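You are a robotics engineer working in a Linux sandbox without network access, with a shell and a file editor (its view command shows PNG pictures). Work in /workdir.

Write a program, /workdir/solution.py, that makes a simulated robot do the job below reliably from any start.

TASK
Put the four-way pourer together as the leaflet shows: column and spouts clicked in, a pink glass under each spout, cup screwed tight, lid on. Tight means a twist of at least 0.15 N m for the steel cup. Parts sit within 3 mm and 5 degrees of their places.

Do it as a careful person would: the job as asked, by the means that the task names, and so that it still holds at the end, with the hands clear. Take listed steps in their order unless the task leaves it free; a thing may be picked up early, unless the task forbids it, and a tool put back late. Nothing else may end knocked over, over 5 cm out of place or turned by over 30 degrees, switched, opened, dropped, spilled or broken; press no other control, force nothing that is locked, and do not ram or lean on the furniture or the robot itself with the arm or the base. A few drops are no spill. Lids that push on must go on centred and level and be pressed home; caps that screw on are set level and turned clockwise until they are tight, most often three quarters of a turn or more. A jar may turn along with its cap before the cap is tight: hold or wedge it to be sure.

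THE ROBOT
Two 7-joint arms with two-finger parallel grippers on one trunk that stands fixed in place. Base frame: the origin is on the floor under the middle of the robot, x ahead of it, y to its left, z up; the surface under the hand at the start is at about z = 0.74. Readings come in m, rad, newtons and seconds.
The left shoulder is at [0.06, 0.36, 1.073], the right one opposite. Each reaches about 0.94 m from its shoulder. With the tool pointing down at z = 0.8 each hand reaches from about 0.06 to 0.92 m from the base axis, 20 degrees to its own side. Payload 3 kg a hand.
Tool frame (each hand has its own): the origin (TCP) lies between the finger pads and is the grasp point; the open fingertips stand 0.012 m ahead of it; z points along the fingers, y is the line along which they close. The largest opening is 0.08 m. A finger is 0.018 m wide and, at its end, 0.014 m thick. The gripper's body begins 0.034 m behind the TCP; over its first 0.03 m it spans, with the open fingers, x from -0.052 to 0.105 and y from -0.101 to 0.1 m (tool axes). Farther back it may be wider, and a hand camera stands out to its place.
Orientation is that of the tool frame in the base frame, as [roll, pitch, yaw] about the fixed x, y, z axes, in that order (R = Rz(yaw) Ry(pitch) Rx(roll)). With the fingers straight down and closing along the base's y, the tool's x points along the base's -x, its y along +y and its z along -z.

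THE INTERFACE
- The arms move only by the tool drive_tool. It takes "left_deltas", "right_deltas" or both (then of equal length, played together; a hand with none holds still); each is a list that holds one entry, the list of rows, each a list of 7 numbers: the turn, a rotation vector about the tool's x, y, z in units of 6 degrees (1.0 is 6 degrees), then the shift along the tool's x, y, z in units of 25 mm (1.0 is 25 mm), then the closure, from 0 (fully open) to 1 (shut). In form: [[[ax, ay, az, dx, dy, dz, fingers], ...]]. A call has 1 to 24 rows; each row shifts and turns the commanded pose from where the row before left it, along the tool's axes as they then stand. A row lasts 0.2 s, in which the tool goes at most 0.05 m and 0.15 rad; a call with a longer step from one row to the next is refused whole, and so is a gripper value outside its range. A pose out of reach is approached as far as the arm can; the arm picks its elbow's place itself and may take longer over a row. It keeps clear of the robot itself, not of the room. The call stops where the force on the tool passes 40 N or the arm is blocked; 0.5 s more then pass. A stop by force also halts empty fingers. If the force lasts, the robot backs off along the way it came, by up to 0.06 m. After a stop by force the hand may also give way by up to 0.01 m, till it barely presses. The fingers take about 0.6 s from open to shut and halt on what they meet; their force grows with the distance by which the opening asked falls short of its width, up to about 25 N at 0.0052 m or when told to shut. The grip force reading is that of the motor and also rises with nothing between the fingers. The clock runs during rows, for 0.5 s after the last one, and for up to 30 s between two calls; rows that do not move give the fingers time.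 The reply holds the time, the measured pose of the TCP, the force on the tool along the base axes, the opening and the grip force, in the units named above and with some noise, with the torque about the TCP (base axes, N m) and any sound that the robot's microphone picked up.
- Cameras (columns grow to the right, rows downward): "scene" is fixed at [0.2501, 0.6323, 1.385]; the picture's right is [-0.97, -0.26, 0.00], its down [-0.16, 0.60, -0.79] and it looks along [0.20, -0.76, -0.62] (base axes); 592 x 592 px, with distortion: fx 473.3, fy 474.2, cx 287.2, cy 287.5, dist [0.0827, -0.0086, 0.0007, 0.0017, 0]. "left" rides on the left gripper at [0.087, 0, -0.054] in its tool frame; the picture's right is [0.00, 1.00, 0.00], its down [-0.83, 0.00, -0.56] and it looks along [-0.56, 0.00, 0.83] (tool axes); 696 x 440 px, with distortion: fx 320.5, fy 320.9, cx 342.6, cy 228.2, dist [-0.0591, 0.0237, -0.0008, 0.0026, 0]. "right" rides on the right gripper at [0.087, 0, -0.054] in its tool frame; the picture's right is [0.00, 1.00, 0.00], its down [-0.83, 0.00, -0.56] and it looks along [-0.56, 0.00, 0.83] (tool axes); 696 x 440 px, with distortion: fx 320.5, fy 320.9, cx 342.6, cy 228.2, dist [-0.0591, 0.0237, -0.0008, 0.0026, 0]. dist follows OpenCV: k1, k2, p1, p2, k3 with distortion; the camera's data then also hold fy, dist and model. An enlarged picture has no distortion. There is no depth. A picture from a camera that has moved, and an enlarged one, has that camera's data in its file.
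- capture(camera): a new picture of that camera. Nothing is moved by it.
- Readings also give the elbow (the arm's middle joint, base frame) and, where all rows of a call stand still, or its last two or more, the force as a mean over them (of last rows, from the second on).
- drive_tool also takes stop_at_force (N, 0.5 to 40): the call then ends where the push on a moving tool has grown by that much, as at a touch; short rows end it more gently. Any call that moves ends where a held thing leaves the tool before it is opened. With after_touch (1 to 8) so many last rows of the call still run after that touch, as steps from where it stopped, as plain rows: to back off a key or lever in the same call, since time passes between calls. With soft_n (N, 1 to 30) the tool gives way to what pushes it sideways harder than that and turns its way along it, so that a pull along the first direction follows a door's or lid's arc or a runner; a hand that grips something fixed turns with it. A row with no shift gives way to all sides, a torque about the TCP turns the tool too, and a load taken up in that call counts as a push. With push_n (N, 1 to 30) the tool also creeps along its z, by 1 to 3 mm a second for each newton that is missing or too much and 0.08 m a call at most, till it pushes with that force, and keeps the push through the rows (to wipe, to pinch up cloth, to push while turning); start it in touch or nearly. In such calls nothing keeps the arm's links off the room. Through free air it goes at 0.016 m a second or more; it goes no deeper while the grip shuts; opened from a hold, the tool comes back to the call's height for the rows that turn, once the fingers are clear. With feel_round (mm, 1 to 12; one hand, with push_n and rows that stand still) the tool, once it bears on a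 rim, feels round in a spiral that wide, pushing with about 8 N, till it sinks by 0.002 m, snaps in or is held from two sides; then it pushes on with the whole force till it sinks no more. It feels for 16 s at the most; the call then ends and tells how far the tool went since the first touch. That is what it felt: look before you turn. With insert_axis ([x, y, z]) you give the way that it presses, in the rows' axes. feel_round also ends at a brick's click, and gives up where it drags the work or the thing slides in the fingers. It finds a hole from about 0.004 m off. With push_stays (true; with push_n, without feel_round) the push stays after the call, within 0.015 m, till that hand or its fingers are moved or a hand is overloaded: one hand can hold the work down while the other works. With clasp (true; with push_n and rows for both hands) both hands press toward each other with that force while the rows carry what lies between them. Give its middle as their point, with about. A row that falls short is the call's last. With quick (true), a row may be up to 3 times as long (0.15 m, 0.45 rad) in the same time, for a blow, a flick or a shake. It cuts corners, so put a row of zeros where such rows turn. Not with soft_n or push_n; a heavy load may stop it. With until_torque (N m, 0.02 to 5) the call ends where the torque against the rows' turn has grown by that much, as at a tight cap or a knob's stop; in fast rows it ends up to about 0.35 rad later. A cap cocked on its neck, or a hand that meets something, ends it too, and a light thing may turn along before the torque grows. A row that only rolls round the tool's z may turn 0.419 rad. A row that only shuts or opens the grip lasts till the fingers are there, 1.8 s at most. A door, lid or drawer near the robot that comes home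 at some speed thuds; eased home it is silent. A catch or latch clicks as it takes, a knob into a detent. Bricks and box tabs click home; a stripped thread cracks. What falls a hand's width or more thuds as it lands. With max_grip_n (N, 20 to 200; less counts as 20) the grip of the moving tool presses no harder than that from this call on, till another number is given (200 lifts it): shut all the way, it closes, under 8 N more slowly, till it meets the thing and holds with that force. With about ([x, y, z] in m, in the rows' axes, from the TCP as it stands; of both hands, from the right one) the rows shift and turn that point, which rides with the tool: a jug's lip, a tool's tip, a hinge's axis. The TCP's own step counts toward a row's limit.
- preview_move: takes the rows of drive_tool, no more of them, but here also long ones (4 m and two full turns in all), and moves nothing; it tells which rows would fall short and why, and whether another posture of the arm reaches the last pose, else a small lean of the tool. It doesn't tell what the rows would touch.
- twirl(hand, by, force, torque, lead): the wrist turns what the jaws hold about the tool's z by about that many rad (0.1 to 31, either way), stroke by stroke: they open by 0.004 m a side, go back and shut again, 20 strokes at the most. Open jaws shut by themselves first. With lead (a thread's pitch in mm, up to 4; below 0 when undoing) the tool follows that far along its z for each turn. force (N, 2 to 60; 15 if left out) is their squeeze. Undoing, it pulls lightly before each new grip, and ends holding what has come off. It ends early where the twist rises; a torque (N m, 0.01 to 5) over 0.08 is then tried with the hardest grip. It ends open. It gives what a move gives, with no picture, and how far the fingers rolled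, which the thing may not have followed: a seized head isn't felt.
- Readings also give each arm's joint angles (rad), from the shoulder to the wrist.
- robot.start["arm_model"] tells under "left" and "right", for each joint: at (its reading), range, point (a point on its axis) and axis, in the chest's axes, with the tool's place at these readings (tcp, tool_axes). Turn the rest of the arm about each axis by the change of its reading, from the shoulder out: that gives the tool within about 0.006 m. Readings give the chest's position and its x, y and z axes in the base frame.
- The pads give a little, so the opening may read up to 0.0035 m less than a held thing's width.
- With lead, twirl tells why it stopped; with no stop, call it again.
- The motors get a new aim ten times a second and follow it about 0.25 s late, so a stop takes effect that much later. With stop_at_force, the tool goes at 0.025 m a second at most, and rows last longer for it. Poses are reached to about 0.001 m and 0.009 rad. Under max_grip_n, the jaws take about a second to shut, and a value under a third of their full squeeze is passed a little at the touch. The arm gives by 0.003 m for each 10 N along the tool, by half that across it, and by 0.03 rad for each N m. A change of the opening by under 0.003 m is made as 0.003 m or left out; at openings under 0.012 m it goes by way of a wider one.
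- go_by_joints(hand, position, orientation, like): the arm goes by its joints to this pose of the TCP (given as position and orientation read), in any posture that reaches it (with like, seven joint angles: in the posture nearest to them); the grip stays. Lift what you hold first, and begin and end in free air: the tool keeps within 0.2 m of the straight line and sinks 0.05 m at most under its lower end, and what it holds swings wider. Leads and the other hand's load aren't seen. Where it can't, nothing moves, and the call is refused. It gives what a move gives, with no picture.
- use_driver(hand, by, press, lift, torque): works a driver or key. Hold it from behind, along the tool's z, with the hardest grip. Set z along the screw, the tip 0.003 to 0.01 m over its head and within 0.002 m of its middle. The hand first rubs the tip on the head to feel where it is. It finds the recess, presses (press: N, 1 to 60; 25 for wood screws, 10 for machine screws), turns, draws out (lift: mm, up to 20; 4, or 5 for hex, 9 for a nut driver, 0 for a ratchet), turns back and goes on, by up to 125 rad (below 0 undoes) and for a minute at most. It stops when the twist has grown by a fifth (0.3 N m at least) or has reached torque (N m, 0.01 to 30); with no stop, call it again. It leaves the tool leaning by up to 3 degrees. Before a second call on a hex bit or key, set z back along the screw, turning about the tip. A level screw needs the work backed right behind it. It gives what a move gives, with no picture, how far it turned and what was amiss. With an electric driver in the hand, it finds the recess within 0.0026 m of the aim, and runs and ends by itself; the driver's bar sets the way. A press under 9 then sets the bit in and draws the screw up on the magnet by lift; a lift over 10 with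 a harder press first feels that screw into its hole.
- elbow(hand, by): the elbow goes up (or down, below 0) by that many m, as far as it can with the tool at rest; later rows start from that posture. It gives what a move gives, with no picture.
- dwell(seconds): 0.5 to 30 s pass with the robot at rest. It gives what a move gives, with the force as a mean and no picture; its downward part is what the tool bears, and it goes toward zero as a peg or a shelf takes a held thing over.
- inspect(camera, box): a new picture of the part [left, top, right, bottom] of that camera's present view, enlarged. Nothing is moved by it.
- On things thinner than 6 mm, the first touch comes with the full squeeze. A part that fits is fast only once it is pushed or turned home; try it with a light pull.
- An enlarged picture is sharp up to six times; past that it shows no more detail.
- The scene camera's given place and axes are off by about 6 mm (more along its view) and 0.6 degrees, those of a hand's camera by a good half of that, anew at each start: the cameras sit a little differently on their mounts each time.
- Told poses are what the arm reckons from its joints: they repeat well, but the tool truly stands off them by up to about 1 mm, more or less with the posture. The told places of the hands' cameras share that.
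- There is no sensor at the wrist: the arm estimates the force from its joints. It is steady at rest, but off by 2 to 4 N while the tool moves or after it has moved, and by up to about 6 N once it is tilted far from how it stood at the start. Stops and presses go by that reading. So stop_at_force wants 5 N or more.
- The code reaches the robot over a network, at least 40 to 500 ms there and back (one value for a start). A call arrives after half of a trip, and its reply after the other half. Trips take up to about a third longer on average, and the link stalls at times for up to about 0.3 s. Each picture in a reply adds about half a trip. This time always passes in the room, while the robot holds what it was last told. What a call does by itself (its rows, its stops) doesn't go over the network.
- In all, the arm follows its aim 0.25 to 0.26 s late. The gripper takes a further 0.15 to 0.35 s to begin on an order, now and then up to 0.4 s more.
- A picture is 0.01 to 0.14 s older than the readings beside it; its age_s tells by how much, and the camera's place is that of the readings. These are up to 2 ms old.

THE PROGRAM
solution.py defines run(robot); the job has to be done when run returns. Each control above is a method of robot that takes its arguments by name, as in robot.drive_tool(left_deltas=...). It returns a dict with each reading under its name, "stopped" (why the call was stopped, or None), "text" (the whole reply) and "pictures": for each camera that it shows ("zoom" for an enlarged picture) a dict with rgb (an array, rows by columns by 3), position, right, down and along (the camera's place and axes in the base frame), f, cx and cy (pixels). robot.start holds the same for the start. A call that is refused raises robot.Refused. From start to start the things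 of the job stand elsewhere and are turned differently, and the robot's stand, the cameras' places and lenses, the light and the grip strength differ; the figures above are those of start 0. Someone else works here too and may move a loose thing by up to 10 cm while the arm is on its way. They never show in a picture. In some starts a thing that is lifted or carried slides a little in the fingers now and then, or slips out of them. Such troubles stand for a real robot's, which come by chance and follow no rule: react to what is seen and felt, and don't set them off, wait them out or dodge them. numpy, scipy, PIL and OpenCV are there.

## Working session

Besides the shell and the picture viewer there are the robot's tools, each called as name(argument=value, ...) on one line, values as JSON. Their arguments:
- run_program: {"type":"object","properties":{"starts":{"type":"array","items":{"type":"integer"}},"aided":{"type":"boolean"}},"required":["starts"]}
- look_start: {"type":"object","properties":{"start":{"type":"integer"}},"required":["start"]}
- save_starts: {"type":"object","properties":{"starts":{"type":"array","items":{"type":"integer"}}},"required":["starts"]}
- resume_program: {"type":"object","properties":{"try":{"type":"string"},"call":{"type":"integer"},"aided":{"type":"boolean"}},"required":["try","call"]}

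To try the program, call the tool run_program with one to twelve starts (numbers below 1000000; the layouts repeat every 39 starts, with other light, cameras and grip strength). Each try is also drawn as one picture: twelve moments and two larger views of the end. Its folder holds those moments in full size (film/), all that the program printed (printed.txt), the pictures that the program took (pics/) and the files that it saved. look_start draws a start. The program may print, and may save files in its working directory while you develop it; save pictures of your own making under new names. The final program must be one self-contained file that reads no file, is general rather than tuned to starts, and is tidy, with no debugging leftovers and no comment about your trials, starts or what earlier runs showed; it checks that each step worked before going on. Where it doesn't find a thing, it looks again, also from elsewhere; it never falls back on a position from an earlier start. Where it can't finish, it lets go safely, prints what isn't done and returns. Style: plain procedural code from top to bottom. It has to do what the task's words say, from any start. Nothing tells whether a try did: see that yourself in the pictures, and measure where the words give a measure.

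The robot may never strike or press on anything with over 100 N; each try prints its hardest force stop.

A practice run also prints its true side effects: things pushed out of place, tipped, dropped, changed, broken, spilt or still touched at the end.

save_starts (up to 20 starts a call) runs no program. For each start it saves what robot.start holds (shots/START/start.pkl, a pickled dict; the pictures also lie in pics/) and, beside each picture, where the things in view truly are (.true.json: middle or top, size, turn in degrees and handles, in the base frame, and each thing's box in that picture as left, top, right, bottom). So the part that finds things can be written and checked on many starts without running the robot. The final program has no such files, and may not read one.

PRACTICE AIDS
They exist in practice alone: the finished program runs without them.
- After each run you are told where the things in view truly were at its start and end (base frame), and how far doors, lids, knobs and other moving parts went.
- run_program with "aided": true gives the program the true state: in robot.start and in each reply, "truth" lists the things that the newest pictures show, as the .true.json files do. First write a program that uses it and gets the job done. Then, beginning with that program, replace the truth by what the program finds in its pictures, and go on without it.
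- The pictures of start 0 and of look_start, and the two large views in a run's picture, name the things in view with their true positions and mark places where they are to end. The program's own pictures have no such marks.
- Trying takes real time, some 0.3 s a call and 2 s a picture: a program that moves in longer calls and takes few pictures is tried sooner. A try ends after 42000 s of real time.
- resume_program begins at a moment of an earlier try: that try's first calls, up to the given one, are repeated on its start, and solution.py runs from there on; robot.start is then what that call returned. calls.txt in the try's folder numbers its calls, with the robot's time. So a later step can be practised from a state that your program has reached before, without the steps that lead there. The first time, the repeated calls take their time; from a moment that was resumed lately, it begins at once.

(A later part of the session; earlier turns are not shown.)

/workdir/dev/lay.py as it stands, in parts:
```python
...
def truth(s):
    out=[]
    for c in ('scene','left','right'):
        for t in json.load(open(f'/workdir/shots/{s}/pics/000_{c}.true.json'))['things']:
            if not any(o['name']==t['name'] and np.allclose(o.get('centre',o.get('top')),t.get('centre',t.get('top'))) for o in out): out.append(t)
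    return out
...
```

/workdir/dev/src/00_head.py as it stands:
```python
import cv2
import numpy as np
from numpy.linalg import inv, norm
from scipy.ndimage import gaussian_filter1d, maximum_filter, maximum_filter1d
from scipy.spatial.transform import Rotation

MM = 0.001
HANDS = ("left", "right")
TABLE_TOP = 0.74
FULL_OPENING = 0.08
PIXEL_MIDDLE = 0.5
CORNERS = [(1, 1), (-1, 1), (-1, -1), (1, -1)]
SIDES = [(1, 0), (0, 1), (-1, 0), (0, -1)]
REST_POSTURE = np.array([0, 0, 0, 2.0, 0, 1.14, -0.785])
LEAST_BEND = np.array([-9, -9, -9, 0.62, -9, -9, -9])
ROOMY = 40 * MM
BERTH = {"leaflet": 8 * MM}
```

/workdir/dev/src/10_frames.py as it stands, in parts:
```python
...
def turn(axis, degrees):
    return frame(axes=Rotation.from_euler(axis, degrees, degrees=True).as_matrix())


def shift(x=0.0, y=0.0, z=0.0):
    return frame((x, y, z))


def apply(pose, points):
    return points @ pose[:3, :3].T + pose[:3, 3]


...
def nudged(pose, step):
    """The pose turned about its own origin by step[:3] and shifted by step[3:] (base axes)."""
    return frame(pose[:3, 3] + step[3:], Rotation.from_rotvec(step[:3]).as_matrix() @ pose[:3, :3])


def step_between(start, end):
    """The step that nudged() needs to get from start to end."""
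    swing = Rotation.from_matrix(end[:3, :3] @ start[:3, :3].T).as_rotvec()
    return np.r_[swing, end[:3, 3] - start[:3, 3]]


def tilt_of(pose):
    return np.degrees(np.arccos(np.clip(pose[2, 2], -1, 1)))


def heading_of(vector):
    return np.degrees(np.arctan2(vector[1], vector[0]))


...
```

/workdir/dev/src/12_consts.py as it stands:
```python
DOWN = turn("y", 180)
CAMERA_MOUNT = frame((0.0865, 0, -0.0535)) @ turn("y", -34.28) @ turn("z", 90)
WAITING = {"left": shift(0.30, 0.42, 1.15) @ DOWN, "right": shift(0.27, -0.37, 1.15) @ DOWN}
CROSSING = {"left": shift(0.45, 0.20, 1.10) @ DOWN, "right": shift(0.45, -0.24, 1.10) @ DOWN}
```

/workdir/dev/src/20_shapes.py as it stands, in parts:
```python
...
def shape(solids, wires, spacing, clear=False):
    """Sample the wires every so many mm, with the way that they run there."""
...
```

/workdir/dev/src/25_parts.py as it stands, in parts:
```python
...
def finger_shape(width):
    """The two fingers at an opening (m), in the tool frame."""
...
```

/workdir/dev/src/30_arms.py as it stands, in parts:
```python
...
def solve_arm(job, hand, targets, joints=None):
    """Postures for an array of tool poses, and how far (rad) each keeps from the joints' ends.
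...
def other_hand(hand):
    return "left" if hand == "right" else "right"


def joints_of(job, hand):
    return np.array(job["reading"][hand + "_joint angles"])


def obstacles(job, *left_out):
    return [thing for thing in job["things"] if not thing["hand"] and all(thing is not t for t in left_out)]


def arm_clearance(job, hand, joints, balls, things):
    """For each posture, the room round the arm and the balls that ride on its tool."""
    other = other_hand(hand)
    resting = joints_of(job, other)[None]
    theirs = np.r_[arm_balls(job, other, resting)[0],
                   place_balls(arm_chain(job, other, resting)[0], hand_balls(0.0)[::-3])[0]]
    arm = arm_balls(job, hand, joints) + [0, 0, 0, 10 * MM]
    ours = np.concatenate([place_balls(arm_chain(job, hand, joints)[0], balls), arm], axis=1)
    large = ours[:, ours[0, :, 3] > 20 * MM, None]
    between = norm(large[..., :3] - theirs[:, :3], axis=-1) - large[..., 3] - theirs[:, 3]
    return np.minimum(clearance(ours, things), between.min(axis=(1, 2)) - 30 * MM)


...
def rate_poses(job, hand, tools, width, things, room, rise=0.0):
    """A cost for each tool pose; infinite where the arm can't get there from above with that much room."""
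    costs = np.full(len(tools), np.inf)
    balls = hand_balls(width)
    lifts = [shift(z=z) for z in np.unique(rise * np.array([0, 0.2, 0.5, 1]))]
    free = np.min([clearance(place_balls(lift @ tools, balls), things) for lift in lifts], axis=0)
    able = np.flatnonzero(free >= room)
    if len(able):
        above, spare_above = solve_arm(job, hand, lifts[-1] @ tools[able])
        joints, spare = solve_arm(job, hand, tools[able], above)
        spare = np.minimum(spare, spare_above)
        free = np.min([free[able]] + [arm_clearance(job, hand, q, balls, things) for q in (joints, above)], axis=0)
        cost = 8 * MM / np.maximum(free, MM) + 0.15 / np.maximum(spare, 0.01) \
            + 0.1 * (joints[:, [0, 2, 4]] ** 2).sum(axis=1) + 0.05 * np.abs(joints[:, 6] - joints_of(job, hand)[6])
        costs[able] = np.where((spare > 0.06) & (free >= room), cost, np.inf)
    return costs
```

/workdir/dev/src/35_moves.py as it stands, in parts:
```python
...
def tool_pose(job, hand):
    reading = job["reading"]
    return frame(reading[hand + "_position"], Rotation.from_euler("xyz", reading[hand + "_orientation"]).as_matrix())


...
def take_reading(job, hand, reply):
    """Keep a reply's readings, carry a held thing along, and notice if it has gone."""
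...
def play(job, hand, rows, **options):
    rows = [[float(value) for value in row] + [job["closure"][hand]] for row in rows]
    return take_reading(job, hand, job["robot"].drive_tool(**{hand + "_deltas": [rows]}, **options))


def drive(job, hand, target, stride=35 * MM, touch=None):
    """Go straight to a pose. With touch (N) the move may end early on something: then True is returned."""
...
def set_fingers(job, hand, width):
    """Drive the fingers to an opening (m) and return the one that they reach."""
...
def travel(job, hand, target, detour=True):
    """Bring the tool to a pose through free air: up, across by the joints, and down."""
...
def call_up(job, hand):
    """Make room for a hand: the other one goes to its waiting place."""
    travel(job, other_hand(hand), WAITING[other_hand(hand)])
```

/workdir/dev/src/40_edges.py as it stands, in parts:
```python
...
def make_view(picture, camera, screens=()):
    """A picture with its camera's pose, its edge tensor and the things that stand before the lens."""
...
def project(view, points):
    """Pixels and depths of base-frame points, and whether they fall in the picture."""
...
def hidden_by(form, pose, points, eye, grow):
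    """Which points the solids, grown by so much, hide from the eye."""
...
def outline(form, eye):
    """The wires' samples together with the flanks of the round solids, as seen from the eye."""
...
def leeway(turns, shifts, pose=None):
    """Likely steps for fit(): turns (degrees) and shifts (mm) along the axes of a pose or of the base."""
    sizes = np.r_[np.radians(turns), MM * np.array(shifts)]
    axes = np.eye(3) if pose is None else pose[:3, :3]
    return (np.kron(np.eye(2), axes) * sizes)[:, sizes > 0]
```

```bash
cd /workdir/dev; python3 - <<'E'
import re
s=open('src/30_arms.py').read()
s=s.replace('''def arm_clearance(job, hand, joints, balls, things):
    """For each posture, the room round the arm and the balls that ride on its tool."""
    other = other_hand(hand)
    resting = joints_of(job, other)[None]
''','''def arm_clearance(job, hand, joints, balls, things, other_waits=False):
    """For each posture, the room round the arm and the balls that ride on its tool."""
    other = other_hand(hand)
    resting = job["waiting"][other] if other_waits else joints_of(job, other)[None]
''').replace("arm_clearance(job, hand, q, balls, things) for q in (joints, above)]","arm_clearance(job, hand, q, balls, things, True) for q in (joints, above)]")
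open('src/30_arms.py','w').write(s)
s=open('src/12_consts.py').read().replace('shift(0.30, 0.42','shift(0.33, 0.42').replace('shift(0.27, -0.37','shift(0.31, -0.38')
open('src/12_consts.py','w').write(s)
E
cat > src/45_look.py <<'E'
# ---------------------------------------------------------------- looking

def look(job, hand, focus=None):
    """A picture from a hand's camera: the whole view, or enlarged to hold the focus points."""
    tool = tool_pose(job, hand)
    camera = tool @ job["mount"][hand]
    if focus is None:
        picture = job["robot"].capture(camera=hand)["pictures"][hand]
    else:
        whole = dict(job["optics"][hand], camera=camera)
        size = np.array(whole["rgb"].shape[1::-1])
        pixels = np.clip(project(whole, focus)[0], 0, size)
        extent = size * np.clip((np.ptp(pixels, axis=0) / size).max(), 0.25, 0.8)
        corner = np.clip((pixels.min(axis=0) + pixels.max(axis=0) - extent) / 2, 0, size - extent)
        window = [int(value) for value in np.r_[corner, corner + extent]]
        picture = job["robot"].inspect(camera=hand, box=window)["pictures"]["zoom"]
    return make_view(picture, camera, [(finger_shape(job["reading"][hand + "_width"]), tool)])


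def around(points, margin):
    """The points, each spread out by a margin: a focus for look()."""
    return (np.atleast_2d(points)[:, None] + margin * np.r_[np.eye(3), -np.eye(3)]).reshape(-1, 3)


def points_of(thing):
    return apply(thing["pose"], outline(SHAPES[thing["kind"]], np.ones(3))[0])


def middle_of(thing):
    return apply(thing["pose"], SHAPES[thing["kind"]]["middle"])


def screens_for(job, thing):
    return [(SHAPES[other["kind"]], other["pose"]) for other in job["things"]
            if other is not thing and other["kind"] != "table" and not other["lost"]]


def viewing_pose(job, hand, point, distance, yaw, slant):
    """The tool pose whose camera looks at a point, so many degrees off straight down."""
    camera = shift(*point) @ turn("z", yaw) @ turn("y", -slant) @ DOWN @ turn("z", 90) @ shift(z=-distance)
    return camera @ inv(job["mount"][hand])


def calibrate(job, hand, thing):
    """Find how a hand's camera sits on its mount, from the way one thing looks from several sides."""
    call_up(job, hand)
    tools = np.array([viewing_pose(job, hand, middle_of(thing), 0.28, yaw, slant)
                      for yaw in range(0, 360, 15) for slant in (5, 25, 40)])
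    tools = tools[rate_poses(job, hand, tools, FULL_OPENING, obstacles(job), 30 * MM) < 1.2]
    chosen = [0]
    while len(chosen) < 5:
        chosen.append(norm(tools[:, None, :3, :3] - tools[chosen, :3, :3], axis=(2, 3)).min(axis=1).argmax())
    tools = tools[chosen]
    sightings = []
    for tool in tools[np.argsort(solve_arm(job, hand, tools)[0][:, 6])]:
        travel(job, hand, tool)
        view = look(job, hand, around(points_of(thing), 15 * MM))
        pose, share = fit(SHAPES[thing["kind"]], thing["pose"], [view], leeway((1, 1, 1.5), (7, 7, 5)), 20 * MM,
                          screens_for(job, thing))
        log("cal", st(thing["pose"], pose), share)
        if share > 0.45:
            sightings.append((view["camera"], inv(view["camera"]) @ pose))
    if len(sightings) < 4:
        raise RuntimeError("the %s camera can't be calibrated on the %s" % (hand, thing["kind"]))

    def misfit(steps):
        mount, pose = nudged(np.eye(4), steps[:6]), nudged(thing["pose"], steps[6:])
        errors = [step_between(pose, camera @ mount @ seen) for camera, seen in sightings] + [0.2 * steps[:6]]
        return (np.array(errors) * [0.15, 0.15, 0.2, 1, 1, 1] / MM).ravel()[:-3]

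    result = least_squares(misfit, np.zeros(12), loss="soft_l1", f_scale=0.5)
    log("mount", hand, np.degrees(result.x[:3]), result.x[3:6] / MM, result.fun.std(), np.abs(result.fun).max())
    if np.abs(result.fun).max() > 2:
        raise RuntimeError("the views of the %s disagree" % thing["kind"])
    job["mount"][hand] = job["mount"][hand] @ nudged(np.eye(4), result.x[:6])
    thing["pose"] = levelled(nudged(thing["pose"], result.x[6:]))


def levelled(pose):
    return shift(*pose[:3, 3]) @ turn("z", heading_of(pose[:3, 0]))


E
sed -i 's/^from scipy.spatial/from scipy.optimize import least_squares\nfrom scipy.spatial/' src/00_head.py
cat > src/60_plan.py <<'E'
# ---------------------------------------------------------------- choosing grips

ROUND = ("glass", "cup", "spout", "lid")
GIRTH = {"column": 24 * MM, "glass": 44.5 * MM, "cross": 26 * MM, "cup": 56 * MM, "spout": 18 * MM, "lid": 15.5 * MM}


def grips_for(kind):
    """Tool poses in a part's frame, with the fingers closing along its y, and what each costs."""
    grips, costs = [], []
    for lean in range(-100, 101, 10):
        slanted = np.sign(lean) * (abs(lean) >= 30)
        spots = {"column": [(0, 80)], "glass": [(0, 54 - abs(lean) / 8)], "cup": [(0, 58 - abs(lean) / 10)],
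                 "cross": [(x, 15.5 + abs(lean) / 20) for x in (-28, 28, -44, 44)],
                 "spout": [(6.5 * slanted, 35 - abs(lean) / 13)], "lid": [(0, 25.5 + abs(lean) / 20)]}[kind]
        if abs(lean) <= {"cross": 30, "lid": 40}.get(kind, 100):
            grips += [shift(x * MM, 0, z * MM) @ turn("y", lean) @ DOWN for x, z in spots]
            costs += [abs(lean) / 40 + (x < -20) * 0.5 + (abs(x) > 40) * 1.0 for x, _ in spots]
    return np.array(grips), np.array(costs)


def alike(kind, pose):
    """The poses in which a part looks just the same and has its y level."""
    if tilt_of(pose) < 20:
        return np.array([pose @ turn("z", angle) for angle in range(0, 360, 15 if kind in ROUND else 90)])
    angle = heading_of(pose[2, :2])
    angle = angle if kind in ROUND else 90 * round(angle / 90)
    return np.array([pose @ turn("z", angle), pose @ turn("z", angle + 180)])


def in_plain_sight(job, hand, tools, point, things):
    eyes = (tools @ job["mount"][hand])[:, :3, 3]
    hidden = np.zeros(len(eyes), bool)
    for thing in things:
        if thing["kind"] in ("cup", "column"):
            hidden |= hidden_by(SHAPES[thing["kind"]], thing["pose"], eyes, point, 6 * MM)
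    return ~hidden


def best_holds(job, hand, thing, poses, grips, spread, room):
    """For each grip, the least cost of holding the thing in one of the poses, and that pose."""
    things = obstacles(job, thing)
    options = np.concatenate([alike(thing["kind"], pose) for pose in poses])
    tools = (options[None] @ grips[:, None]).reshape(-1, 4, 4)
    costs = rate_poses(job, hand, tools, GIRTH[thing["kind"]] + spread, things, room, 60 * MM)
    costs = costs.reshape(len(grips), len(options))
    for i, option in enumerate(options):
        costs[:, i] += 3 * ~in_plain_sight(job, hand, option @ grips, option[:3, 3] + [0, 0, 20 * MM], things)
    return costs.min(axis=1), options[costs.argmin(axis=1)]


def plan_carry(job, thing, goals, start=None):
    """The best way to take the thing to one of the goals in a single grip, or None."""
    best = None
    for hand in HANDS:
        grips, costs = grips_for(thing["kind"])
        taking, poses = best_holds(job, hand, thing, [thing["pose"] if start is None else start], grips, 18 * MM, 2 * MM)
        able = np.isfinite(taking)
        if not able.any():
            continue
        raised = [shift(z=2 * MM) @ goal for goal in goals]
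        totals = (costs + taking)[able] + best_holds(job, hand, thing, raised, grips[able], 10 * MM, 1 * MM)[0]
        i = totals.argmin()
        if totals[i] < (best["cost"] if best else np.inf):
            best = {"cost": totals[i], "hand": hand, "grip": grips[able][i], "pose": poses[able][i]}
    return best


E
cat > devhead.py <<'E'
import sys,time,pickle
np.set_printoptions(precision=2,suppress=True,linewidth=220)
_LOG={}
def log(*a):
    if 'f' not in _LOG: _LOG['f']=open('log.txt','w',buffering=1)
    r=_LOG.get('robot')
    print('[%d %.0f]'%((r.n,r.t) if r else (0,0)),*[round(float(x),3) if isinstance(x,(float,np.floating)) else x for x in a],file=_LOG['f'])
def st(a,b):
    s=step_between(a,b); return np.r_[np.degrees(s[:3]),s[3:]*1000]
_KNOWN=('time','left_','right_','chest','left joints','right joints','taken')
class Rec:
    def __init__(s,robot):
        s._r=robot; s.start=robot.start; s.Refused=robot.Refused; s.n=0; s.t=0; s.truth=None; _LOG['robot']=s
        s.f=open('rec.pkl','wb'); s._put('start',{},robot.start)
    def _put(s,name,kw,r):
        r=dict(r); r['pictures']={k:{a:b for a,b in v.items() if a!='rgb'} for k,v in r.get('pictures',{}).items()}
        pickle.dump((name,kw,r),s.f); s.f.flush(); s.t=r.get('time',s.t); s.truth=r.get('truth',s.truth)
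        x=[l for l in r['text'].split('\n') if not l.startswith(_KNOWN) and 'so far' not in l]
        if x: log('   >',name,' | '.join(x))
    def __getattr__(s,name):
        def f(**kw):
            s.n+=1
            r=getattr(s._r,name)(**kw); s._put(name,kw,r); return r
        return f
def true_things(s):
    sys.path.insert(0,'/workdir/dev'); from lay import truth
    T=truth(s%39); out=[]
    add=lambda k,p,**kw: out.append(dict(kind=k,pose=p,hand=None,lost=False,seat=None,**kw))
    c=[t for t in T if t['name']=='square column'][0]['centre']
    add('table',shift(c[0]+.19,c[1]-.27,.74)); add('rack',shift(c[0]-.03,c[1],.74))
    L=[t for t in T if t['name']=='pourer leaflet'] or [dict(centre=[c[0]+.393,c[1]-.09],yaw=-90)]
    add('leaflet',shift(*L[0]['centre'][:2],.743)@turn('z',L[0]['yaw']+90)@shift(-.0965)@turn('y',-62))
    for t in T:
        k={'pourer foot':'foot','red cross piece':'cross','pink shot glass':'glass','red lid':'lid','square column':'column','spout':'spout','steel cup':'cup'}.get(t['name'])
        if k: add(k,shift(*t['centre'])@turn('z',t['yaw'])@turn('y',t['tilt'])@shift(z=-t['size'][2]/2))
    return out
E
cat > exp1.py <<'E'
def one(job,k): return [t for t in job['things'] if t['kind']==k][0]
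def info(job,h,goal,th):
    r=job['reading']; log('     at',st(goal,th['pose']),'F',r[h+'_wrist_force'],'M',r[h+'_moment'],'w',r[h+'_width'],r[h+'_gripper_force'])
def pick(job,th,goals):
    plan=plan_carry(job,th,goals); h=plan['hand']; th['pose']=plan['pose']; k=th['kind']
    log('PICK',k,h,plan['cost'],'grip tilt',180-tilt_of(plan['grip']),'tool tilt',180-tilt_of(th['pose']@plan['grip']))
    call_up(job,h); set_fingers(job,h,FULL_OPENING); travel(job,h,shift(z=.06)@th['pose']@plan['grip'])
    v=look(job,h,around(points_of(th),.015))
    p,s=fit(SHAPES[k],th['pose'],[v],leeway((0,0,4),(3,3,.5)),8*MM,screens_for(job,th)); log('  seen',st(th['pose'],p),s); th['pose']=p
    set_fingers(job,h,GIRTH[k]+.018); drive(job,h,shift(z=.03)@p@plan['grip']); drive(job,h,p@plan['grip'],touch=8)
    w=set_fingers(job,h,0); th['hand']=h; th['in_hand']=inv(tool_pose(job,h))@p; th['in_hand'][1,3]=0; info(job,h,p,th)
    drive(job,h,shift(z=.05)@job['aim'][h]); info(job,h,p,th); return h
def hover(job,h,th,base,seats,up):
    c,poses=best_holds(job,h,th,[shift(z=.002)@base['pose']@s for s in seats],inv(th['in_hand'])[None],.01,.0005)
    seat=inv(base['pose'])@shift(z=-.002)@poses[0]; k=th['kind']; log(' HOVER',c)
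    travel(job,h,shift(z=up+.008)@base['pose']@seat@inv(th['in_hand']))
    vs=[look(job,h),look(job,h,np.r_[around(points_of(th),.005),around((base['pose']@seat)[:3,3],.03)])]
    p,s=fit(SHAPES[k],th['pose'],vs,leeway((.5,2,.5),(1,.3,1),tool_pose(job,h)),5*MM,screens_for(job,th))
    log('  inhand',st(th['in_hand'],inv(tool_pose(job,h))@p),s); th['pose']=p; th['in_hand']=inv(tool_pose(job,h))@p
    p,s=fit(SHAPES[base['kind']],base['pose'],vs,leeway((.2,.2,1.5),(2,2,1)),6*MM,screens_for(job,base)); log('  base',st(base['pose'],p),s); base['pose']=p
    goal=p@seat; drive(job,h,shift(z=up+.003)@goal@inv(th['in_hand'])); info(job,h,goal,th)
    return goal
def push(job,h,th,goal,n,rows=8,**kw):
    play(job,h,[np.zeros(6)]*rows,push_n=n,insert_axis=(-tool_pose(job,h)[2,:3]).tolist(),**kw); info(job,h,goal,th)
def lower(job,h,th,goal):
    drive(job,h,shift(z=-.003)@goal@inv(th['in_hand']),stride=.002,touch=6); info(job,h,goal,th)
def release(job,h,th,goal):
    th['hand']=None; th['pose']=goal; set_fingers(job,h,GIRTH[th['kind']]+.01); drive(job,h,shift(z=.05)@job['aim'][h])
    v=look(job,h,around(points_of(th),.015)); p,s=fit(SHAPES[th['kind']],goal,[v],leeway((1,1,1),(2,2,2)),5*MM,screens_for(job,th))
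    log('  after',st(goal,p),s,[(t['centre'],t['yaw'],t['tilt'],t['foot_top_z']) for t in job['robot'].truth or [] if norm(t['centre']-middle_of(th))<.015])
def run(robot):
    robot=Rec(robot)
    job=dict(robot=robot,reading=robot.start,things=true_things(3),closure={h:0. for h in HANDS},mount={h:CAMERA_MOUNT for h in HANDS},optics={h:make_view(robot.start['pictures'][h],None) for h in HANDS})
    job['aim']={h:tool_pose(job,h) for h in HANDS}; job['waiting']={h:solve_arm(job,h,WAITING[h][None])[0] for h in HANDS}
    sp=[t for t in job['things'] if t['kind']=='spout']
    for t,a in zip(sp+[one(job,'cup')],(188,-35,240,0,32)):
        t['pose']=shift(*middle_of(t))@turn('z',a)@turn('y',tilt_of(t['pose']))@shift(*-SHAPES[t['kind']]['middle'])
    foot,rack,col,cross,cup,lid=[one(job,k) for k in('foot','rack','column','cross','cup','lid')]
    calibrate(job,'left',rack); calibrate(job,'right',foot)
    s=shift(z=.023); h=pick(job,col,[foot['pose']@s]); g=hover(job,h,col,foot,[s],.019); lower(job,h,col,g); push(job,h,col,g,28,feel_round=3); release(job,h,col,g)
    for gl,(x,y) in zip([t for t in job['things'] if t['kind']=='glass'],OUTLETS):
        s=shift(x*MM,y*MM,.016); h=pick(job,gl,[foot['pose']@s]); g=hover(job,h,gl,foot,[s],.006); lower(job,h,gl,g); release(job,h,gl,g)
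    s=shift(z=.087); h=pick(job,cross,[col['pose']@s]); g=hover(job,h,cross,col,[s],.024); lower(job,h,cross,g); release(job,h,cross,g)
    spot=shift(.66,-.36,.74); h=pick(job,cup,[spot]); c,p=best_holds(job,h,cup,[spot],inv(cup['in_hand'])[None],.01,.001); g=p[0]
    travel(job,h,shift(z=.02)@g@inv(cup['in_hand'])); look(job,h); lower(job,h,cup,g); release(job,h,cup,g)
    s=shift(z=.012); h=pick(job,cup,[cross['pose']@s]); g=hover(job,h,cup,cross,[s],.012); lower(job,h,cup,g)
    for i in range(2):
        take_reading(job,h,robot.twirl(hand=h,by=20,force=15,torque=0.22,lead=1.25)); info(job,h,g,cup); look(job,h); log([t for t in robot.truth if t['name'] in('steel cup','pourer foot','red cross piece')])
    release(job,h,cup,g)
    for t,(x,y) in zip(sp,OUTLETS):
        ss=[shift(a*MM,b*MM,.009) for a,b in RACK_HOLES]; h=pick(job,t,[rack['pose']@s for s in ss]); g=hover(job,h,t,rack,ss,.016); lower(job,h,t,shift(z=.004)@g); release(job,h,t,shift(z=-.002)@g)
        s=shift(x*MM,y*MM,-.0075); h=pick(job,t,[cross['pose']@s]); g=hover(job,h,t,cross,[s],.0195); lower(job,h,t,g); push(job,h,t,g,28,feel_round=3); release(job,h,t,g)
    s=shift(z=.062); h=pick(job,lid,[cup['pose']@s]); g=hover(job,h,lid,cup,[s],.008); lower(job,h,lid,g); push(job,h,lid,g,28,feel_round=3); release(job,h,lid,g)
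E
cat src/*.py devhead.py exp1.py > ../solution.py
```

```text
(no output)
```

run_program(starts=[3], aided=true)

```text
start 3: the program crashed; ended at 0 s after 0 calls; force stops 0; side effects: none; picture: runs/009_start3/film.png
truly, at the start (base frame, m): pourer foot middle [0.51, -0.154, 0.761], turned -93.0 degrees; red cross piece middle [0.59, 0.215, 0.746], turned 129.0 degrees; pink shot glass middle [0.556, -0.297, 0.772], turned -150.0 degrees; pink shot glass middle [0.391, -0.429, 0.772], turned -21.0 degrees; pink shot glass middle [0.38, -0.33, 0.772], turned 26.0 degrees; pink shot glass middle [0.346, -0.037, 0.772], turned -3.0 degrees; red lid middle [0.334, -0.169, 0.754], turned -174.0 degrees; square column middle [0.443, 0.136, 0.801], turned -90.0 degrees; spout middle [0.569, -0.009, 0.749], turned 106.0 degrees; spout middle [0.453, -0.017, 0.749], turned -121.0 degrees; spout middle [0.65, -0.004, 0.749], turned 155.0 degrees; spout middle [0.336, 0.256, 0.749], turned 90.0 degrees; steel cup middle [0.647, -0.322, 0.768], turned -148.0 degrees
truly, at the end (base frame, m): pourer foot middle [0.51, -0.154, 0.761], turned -93.0 degrees; red cross piece middle [0.59, 0.215, 0.746], turned 129.0 degrees; pink shot glass middle [0.556, -0.297, 0.772], turned -150.0 degrees; pink shot glass middle [0.391, -0.429, 0.772], turned -21.0 degrees; pink shot glass middle [0.38, -0.33, 0.772], turned 26.0 degrees; pink shot glass middle [0.346, -0.037, 0.772], turned -3.0 degrees; red lid middle [0.334, -0.169, 0.754], turned -174.0 degrees; square column middle [0.443, 0.136, 0.801], turned -90.0 degrees; spout middle [0.569, -0.009, 0.749], turned 106.0 degrees; spout middle [0.453, -0.017, 0.749], turned -121.0 degrees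; spout middle [0.65, -0.004, 0.749], turned 155.0 degrees; spout middle [0.336, 0.256, 0.749], turned 90.0 degrees; steel cup middle [0.647, -0.322, 0.768], turned -148.0 degrees
Traceback (most recent call last):
  File "solution.py", line 847, in run
    calibrate(job,'left',rack); calibrate(job,'right',foot)
    ~~~~~~~~~^^^^^^^^^^^^^^^^^
  File "solution.py", line 669, in calibrate
    call_up(job, hand)
    ~~~~~~~^^^^^^^^^^^
  File "solution.py", line 436, in call_up
    travel(job, other_hand(hand), WAITING[other_hand(hand)])
    ~~~~~~^^^^^^^^^^^^^^^^^^^^^^^^^^^^^^^^^^^^^^^^^^^^^^^^^^
  File "solution.py", line 430, in travel
    travel(job, hand, arm_chain(job, hand, posture)[0][0], detour=False)
    ~~~~~~^^^^^^^^^^^^^^^^^^^^^^^^^^^^^^^^^^^^^^^^^^^^^^^^^^^^^^^^^^^^^^
  File "solution.py", line 425, in travel
    raise RuntimeError("the %s arm finds no clear way" % hand)
RuntimeError: the right arm finds no clear way
```

```bash
cd /workdir; d=$(ls -d runs/*|tail -1); echo $d; cut -c1-330 $d/log.txt
```

```text
runs/009_start3
[0 0] detour
```

```bash
cd /workdir/dev; wc -l src/*; cat src/00_head.py src/10_frames.py src/12_consts.py src/20_shapes.py src/25_parts.py
```

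```text
   20 src/00_head.py
   50 src/10_frames.py
    6 src/12_consts.py
   48 src/20_shapes.py
   45 src/25_parts.py
  152 src/30_arms.py
  117 src/35_moves.py
  185 src/40_edges.py
   82 src/45_look.py
   67 src/60_plan.py
  772 total
import cv2
import numpy as np
from numpy.linalg import inv, norm
from scipy.ndimage import gaussian_filter1d, maximum_filter, maximum_filter1d
from scipy.optimize import least_squares
from scipy.spatial.transform import Rotation

MM = 0.001
HANDS = ("left", "right")
TABLE_TOP = 0.74
FULL_OPENING = 0.08
PIXEL_MIDDLE = 0.5
CORNERS = [(1, 1), (-1, 1), (-1, -1), (1, -1)]
SIDES = [(1, 0), (0, 1), (-1, 0), (0, -1)]
REST_POSTURE = np.array([0, 0, 0, 2.0, 0, 1.14, -0.785])
LEAST_BEND = np.array([-9, -9, -9, 0.62, -9, -9, -9])
ROOMY = 40 * MM
BERTH = {"leaflet": 8 * MM}


# ---------------------------------------------------------------- frames

def frame(position=(0, 0, 0), axes=None):
    pose = np.eye(4)
    pose[:3, 3] = position
    if axes is not None:
        pose[:3, :3] = axes
    return pose


def turn(axis, degrees):
    return frame(axes=Rotation.from_euler(axis, degrees, degrees=True).as_matrix())


def shift(x=0.0, y=0.0, z=0.0):
    return frame((x, y, z))


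def apply(pose, points):
    return points @ pose[:3, :3].T + pose[:3, 3]


def unit(vectors):
    return vectors / (norm(vectors, axis=-1, keepdims=True) + 1e-12)


def nudged(pose, step):
    """The pose turned about its own origin by step[:3] and shifted by step[3:] (base axes)."""
    return frame(pose[:3, 3] + step[3:], Rotation.from_rotvec(step[:3]).as_matrix() @ pose[:3, :3])


def step_between(start, end):
    """The step that nudged() needs to get from start to end."""
    swing = Rotation.from_matrix(end[:3, :3] @ start[:3, :3].T).as_rotvec()
    return np.r_[swing, end[:3, 3] - start[:3, 3]]


def tilt_of(pose):
    return np.degrees(np.arccos(np.clip(pose[2, 2], -1, 1)))


def heading_of(vector):
    return np.degrees(np.arctan2(vector[1], vector[0]))


def apart(first, second):
    """Level distance between two poses."""
    return norm(first[:2, 3] - second[:2, 3])


DOWN = turn("y", 180)
CAMERA_MOUNT = frame((0.0865, 0, -0.0535)) @ turn("y", -34.28) @ turn("z", 90)
WAITING = {"left": shift(0.33, 0.42, 1.15) @ DOWN, "right": shift(0.31, -0.38, 1.15) @ DOWN}
CROSSING = {"left": shift(0.45, 0.20, 1.10) @ DOWN, "right": shift(0.45, -0.24, 1.10) @ DOWN}


# ---------------------------------------------------------------- shapes (given in mm)
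# A shape has solids, which hide things and are in the way, and wires, the edges that it shows.

def box(half_x, half_y, bottom, top, x=0, y=0):
    return {"low": MM * np.array([x - half_x, y - half_y, bottom]),
            "high": MM * np.array([x + half_x, y + half_y, top])}


def cone(bottom, top, bottom_radius, top_radius):
    widest = max(bottom_radius, top_radius)
    return dict(box(widest, widest, bottom, top), radii=MM * np.array([bottom_radius, top_radius]))


def line(*corners):
    return [MM * np.array(corners, float)]


def ring(radius, z, x=0, y=0):
    angles = np.linspace(0, 2 * np.pi, 97)
    return line(*[(x + radius * np.cos(a), y + radius * np.sin(a), z) for a in angles])


def oblong(half_x, half_y, z, x=0, y=0):
    return line(*[(x + a * half_x, y + b * half_y, z) for a, b in CORNERS + CORNERS[:1]])


def uprights(half_x, half_y, bottom, top, x=0, y=0):
    return [line((x + a * half_x, y + b * half_y, bottom), (x + a * half_x, y + b * half_y, top))[0]
            for a, b in CORNERS]


def shape(solids, wires, spacing, clear=False):
    """Sample the wires every so many mm, with the way that they run there."""
    points, ways = [], []
    for wire in wires:
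        legs = np.diff(wire, axis=0)
        run_up = np.r_[0, np.cumsum(norm(legs, axis=1))]
        count = max(2, int(run_up[-1] / (spacing * MM)))
        at = (np.arange(count) + 0.5) / count * run_up[-1]
        leg = np.searchsorted(run_up, at) - 1
        points.append(wire[leg] + unit(legs[leg]) * (at - run_up[leg])[:, None])
        ways.append(unit(legs[leg]))
    low = np.min([solid["low"] for solid in solids], axis=0)
    high = np.max([solid["high"] for solid in solids], axis=0)
    return {"solids": solids, "points": np.vstack(points), "ways": np.vstack(ways), "clear": clear,
            "spacing": spacing * MM, "middle": (low + high) / 2, "radius": norm(high - low) / 2}


def cross_wires(z):
    corners = [(a * c + b * s, b * c - a * s, z) for c, s in SIDES for a, b in [(13, 13), (74, 13), (74, -13)]]
    return line(*corners, corners[0])


def rings(radius, z, places):
    return [ring(radius, z, x, y)[0] for x, y in places]


OUTLETS = [(60 * a, 60 * b) for a, b in SIDES]
RACK_HOLES = [(-35, 46 * k) for k in (-1.5, -0.5, 0.5, 1.5)]
SHAPES = {
    "table": shape([box(350, 450, -30, 0), box(700, 100, -700, 1200, y=-550), box(100, 700, -700, 1200, x=450)],
                   oblong(349.5, 449.5, 0), 10),
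    "leaflet": shape([box(148.5, 210, -60, 0, x=148.5)],
                     oblong(148.5, 210, 0, x=148.5)
                     + [line((x, -202, 0), (x, 202, 0))[0] for x in (91, 175, 260)]
                     + [line((7, y, 0), (260, y, 0))[0] for y in (-67, 67)], 8),
    "rack": shape([box(60, 85, 0, 25)], oblong(60, 85, 25) + oblong(60, 85, 0) + rings(5.4, 25, RACK_HOLES), 2.5),
    "foot": shape([box(90, 90, 0, 22), box(17.2, 17.2, 22, 42)],
                  oblong(90, 90, 22) + oblong(17.2, 17.2, 42) + oblong(10.3, 10.3, 42)
                  + rings(21.25, 22, OUTLETS), 2.5),
    "column": shape([box(10, 10, 1, 19), box(12, 12, 19, 87), box(8, 8, 87, 98), cone(98, 111, 4, 4)],
                    oblong(10, 10, 1.2) + uprights(10, 10, 1.2, 19) + oblong(12, 12, 19) + uprights(12, 12, 19, 87)
                    + oblong(12, 12, 87) + uprights(8, 8, 87, 97) + oblong(8, 8, 97), 1.5),
    "cross": shape([box(74, 13, 0, 12), box(13, 74, 0, 12)],
                   cross_wires(12) + cross_wires(0.3) + oblong(8.5, 8.5, 12) + rings(5, 12, OUTLETS), 2),
    "glass": shape([cone(0, 64, 19.2, 22.7)], ring(22.7, 64) + ring(21.3, 64), 2, clear=True),
    "cup": shape([cone(0, 14, 17.5, 17.5), cone(14, 32, 17.5, 28), cone(32, 70, 28, 28)],
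                 ring(17.5, 0) + ring(17.5, 14) + ring(28, 70) + ring(25, 70), 2),
    "spout": shape([cone(0, 3, 3, 4.5), cone(3, 19.5, 4.5, 4.5), cone(19.5, 36, 9, 9)],
                   ring(3, 0) + ring(9, 19.5) + ring(8.5, 36), 1),
    "lid": shape([cone(0, 8, 24, 24), cone(8, 11.3, 29, 29), cone(11.3, 27.5, 8, 8)],
                 ring(28.9, 8) + ring(28.9, 11.3) + ring(8, 11.3) + ring(7.8, 27.5), 2),
}


def finger_shape(width):
    """The two fingers at an opening (m), in the tool frame."""
    half = width / MM / 2
    steps = [(9, 0, 14.5, -6.5, 11), (10, 8, 20, -13, -6.5), (10.5, 11, 27, -40, -13)]
    return shape([box(x, (outer - inner) / 2, low, high, y=side * (half + (inner + outer) / 2))
                  for x, inner, outer, low, high in steps for side in (-1, 1)], ring(1, 0), 1)
```

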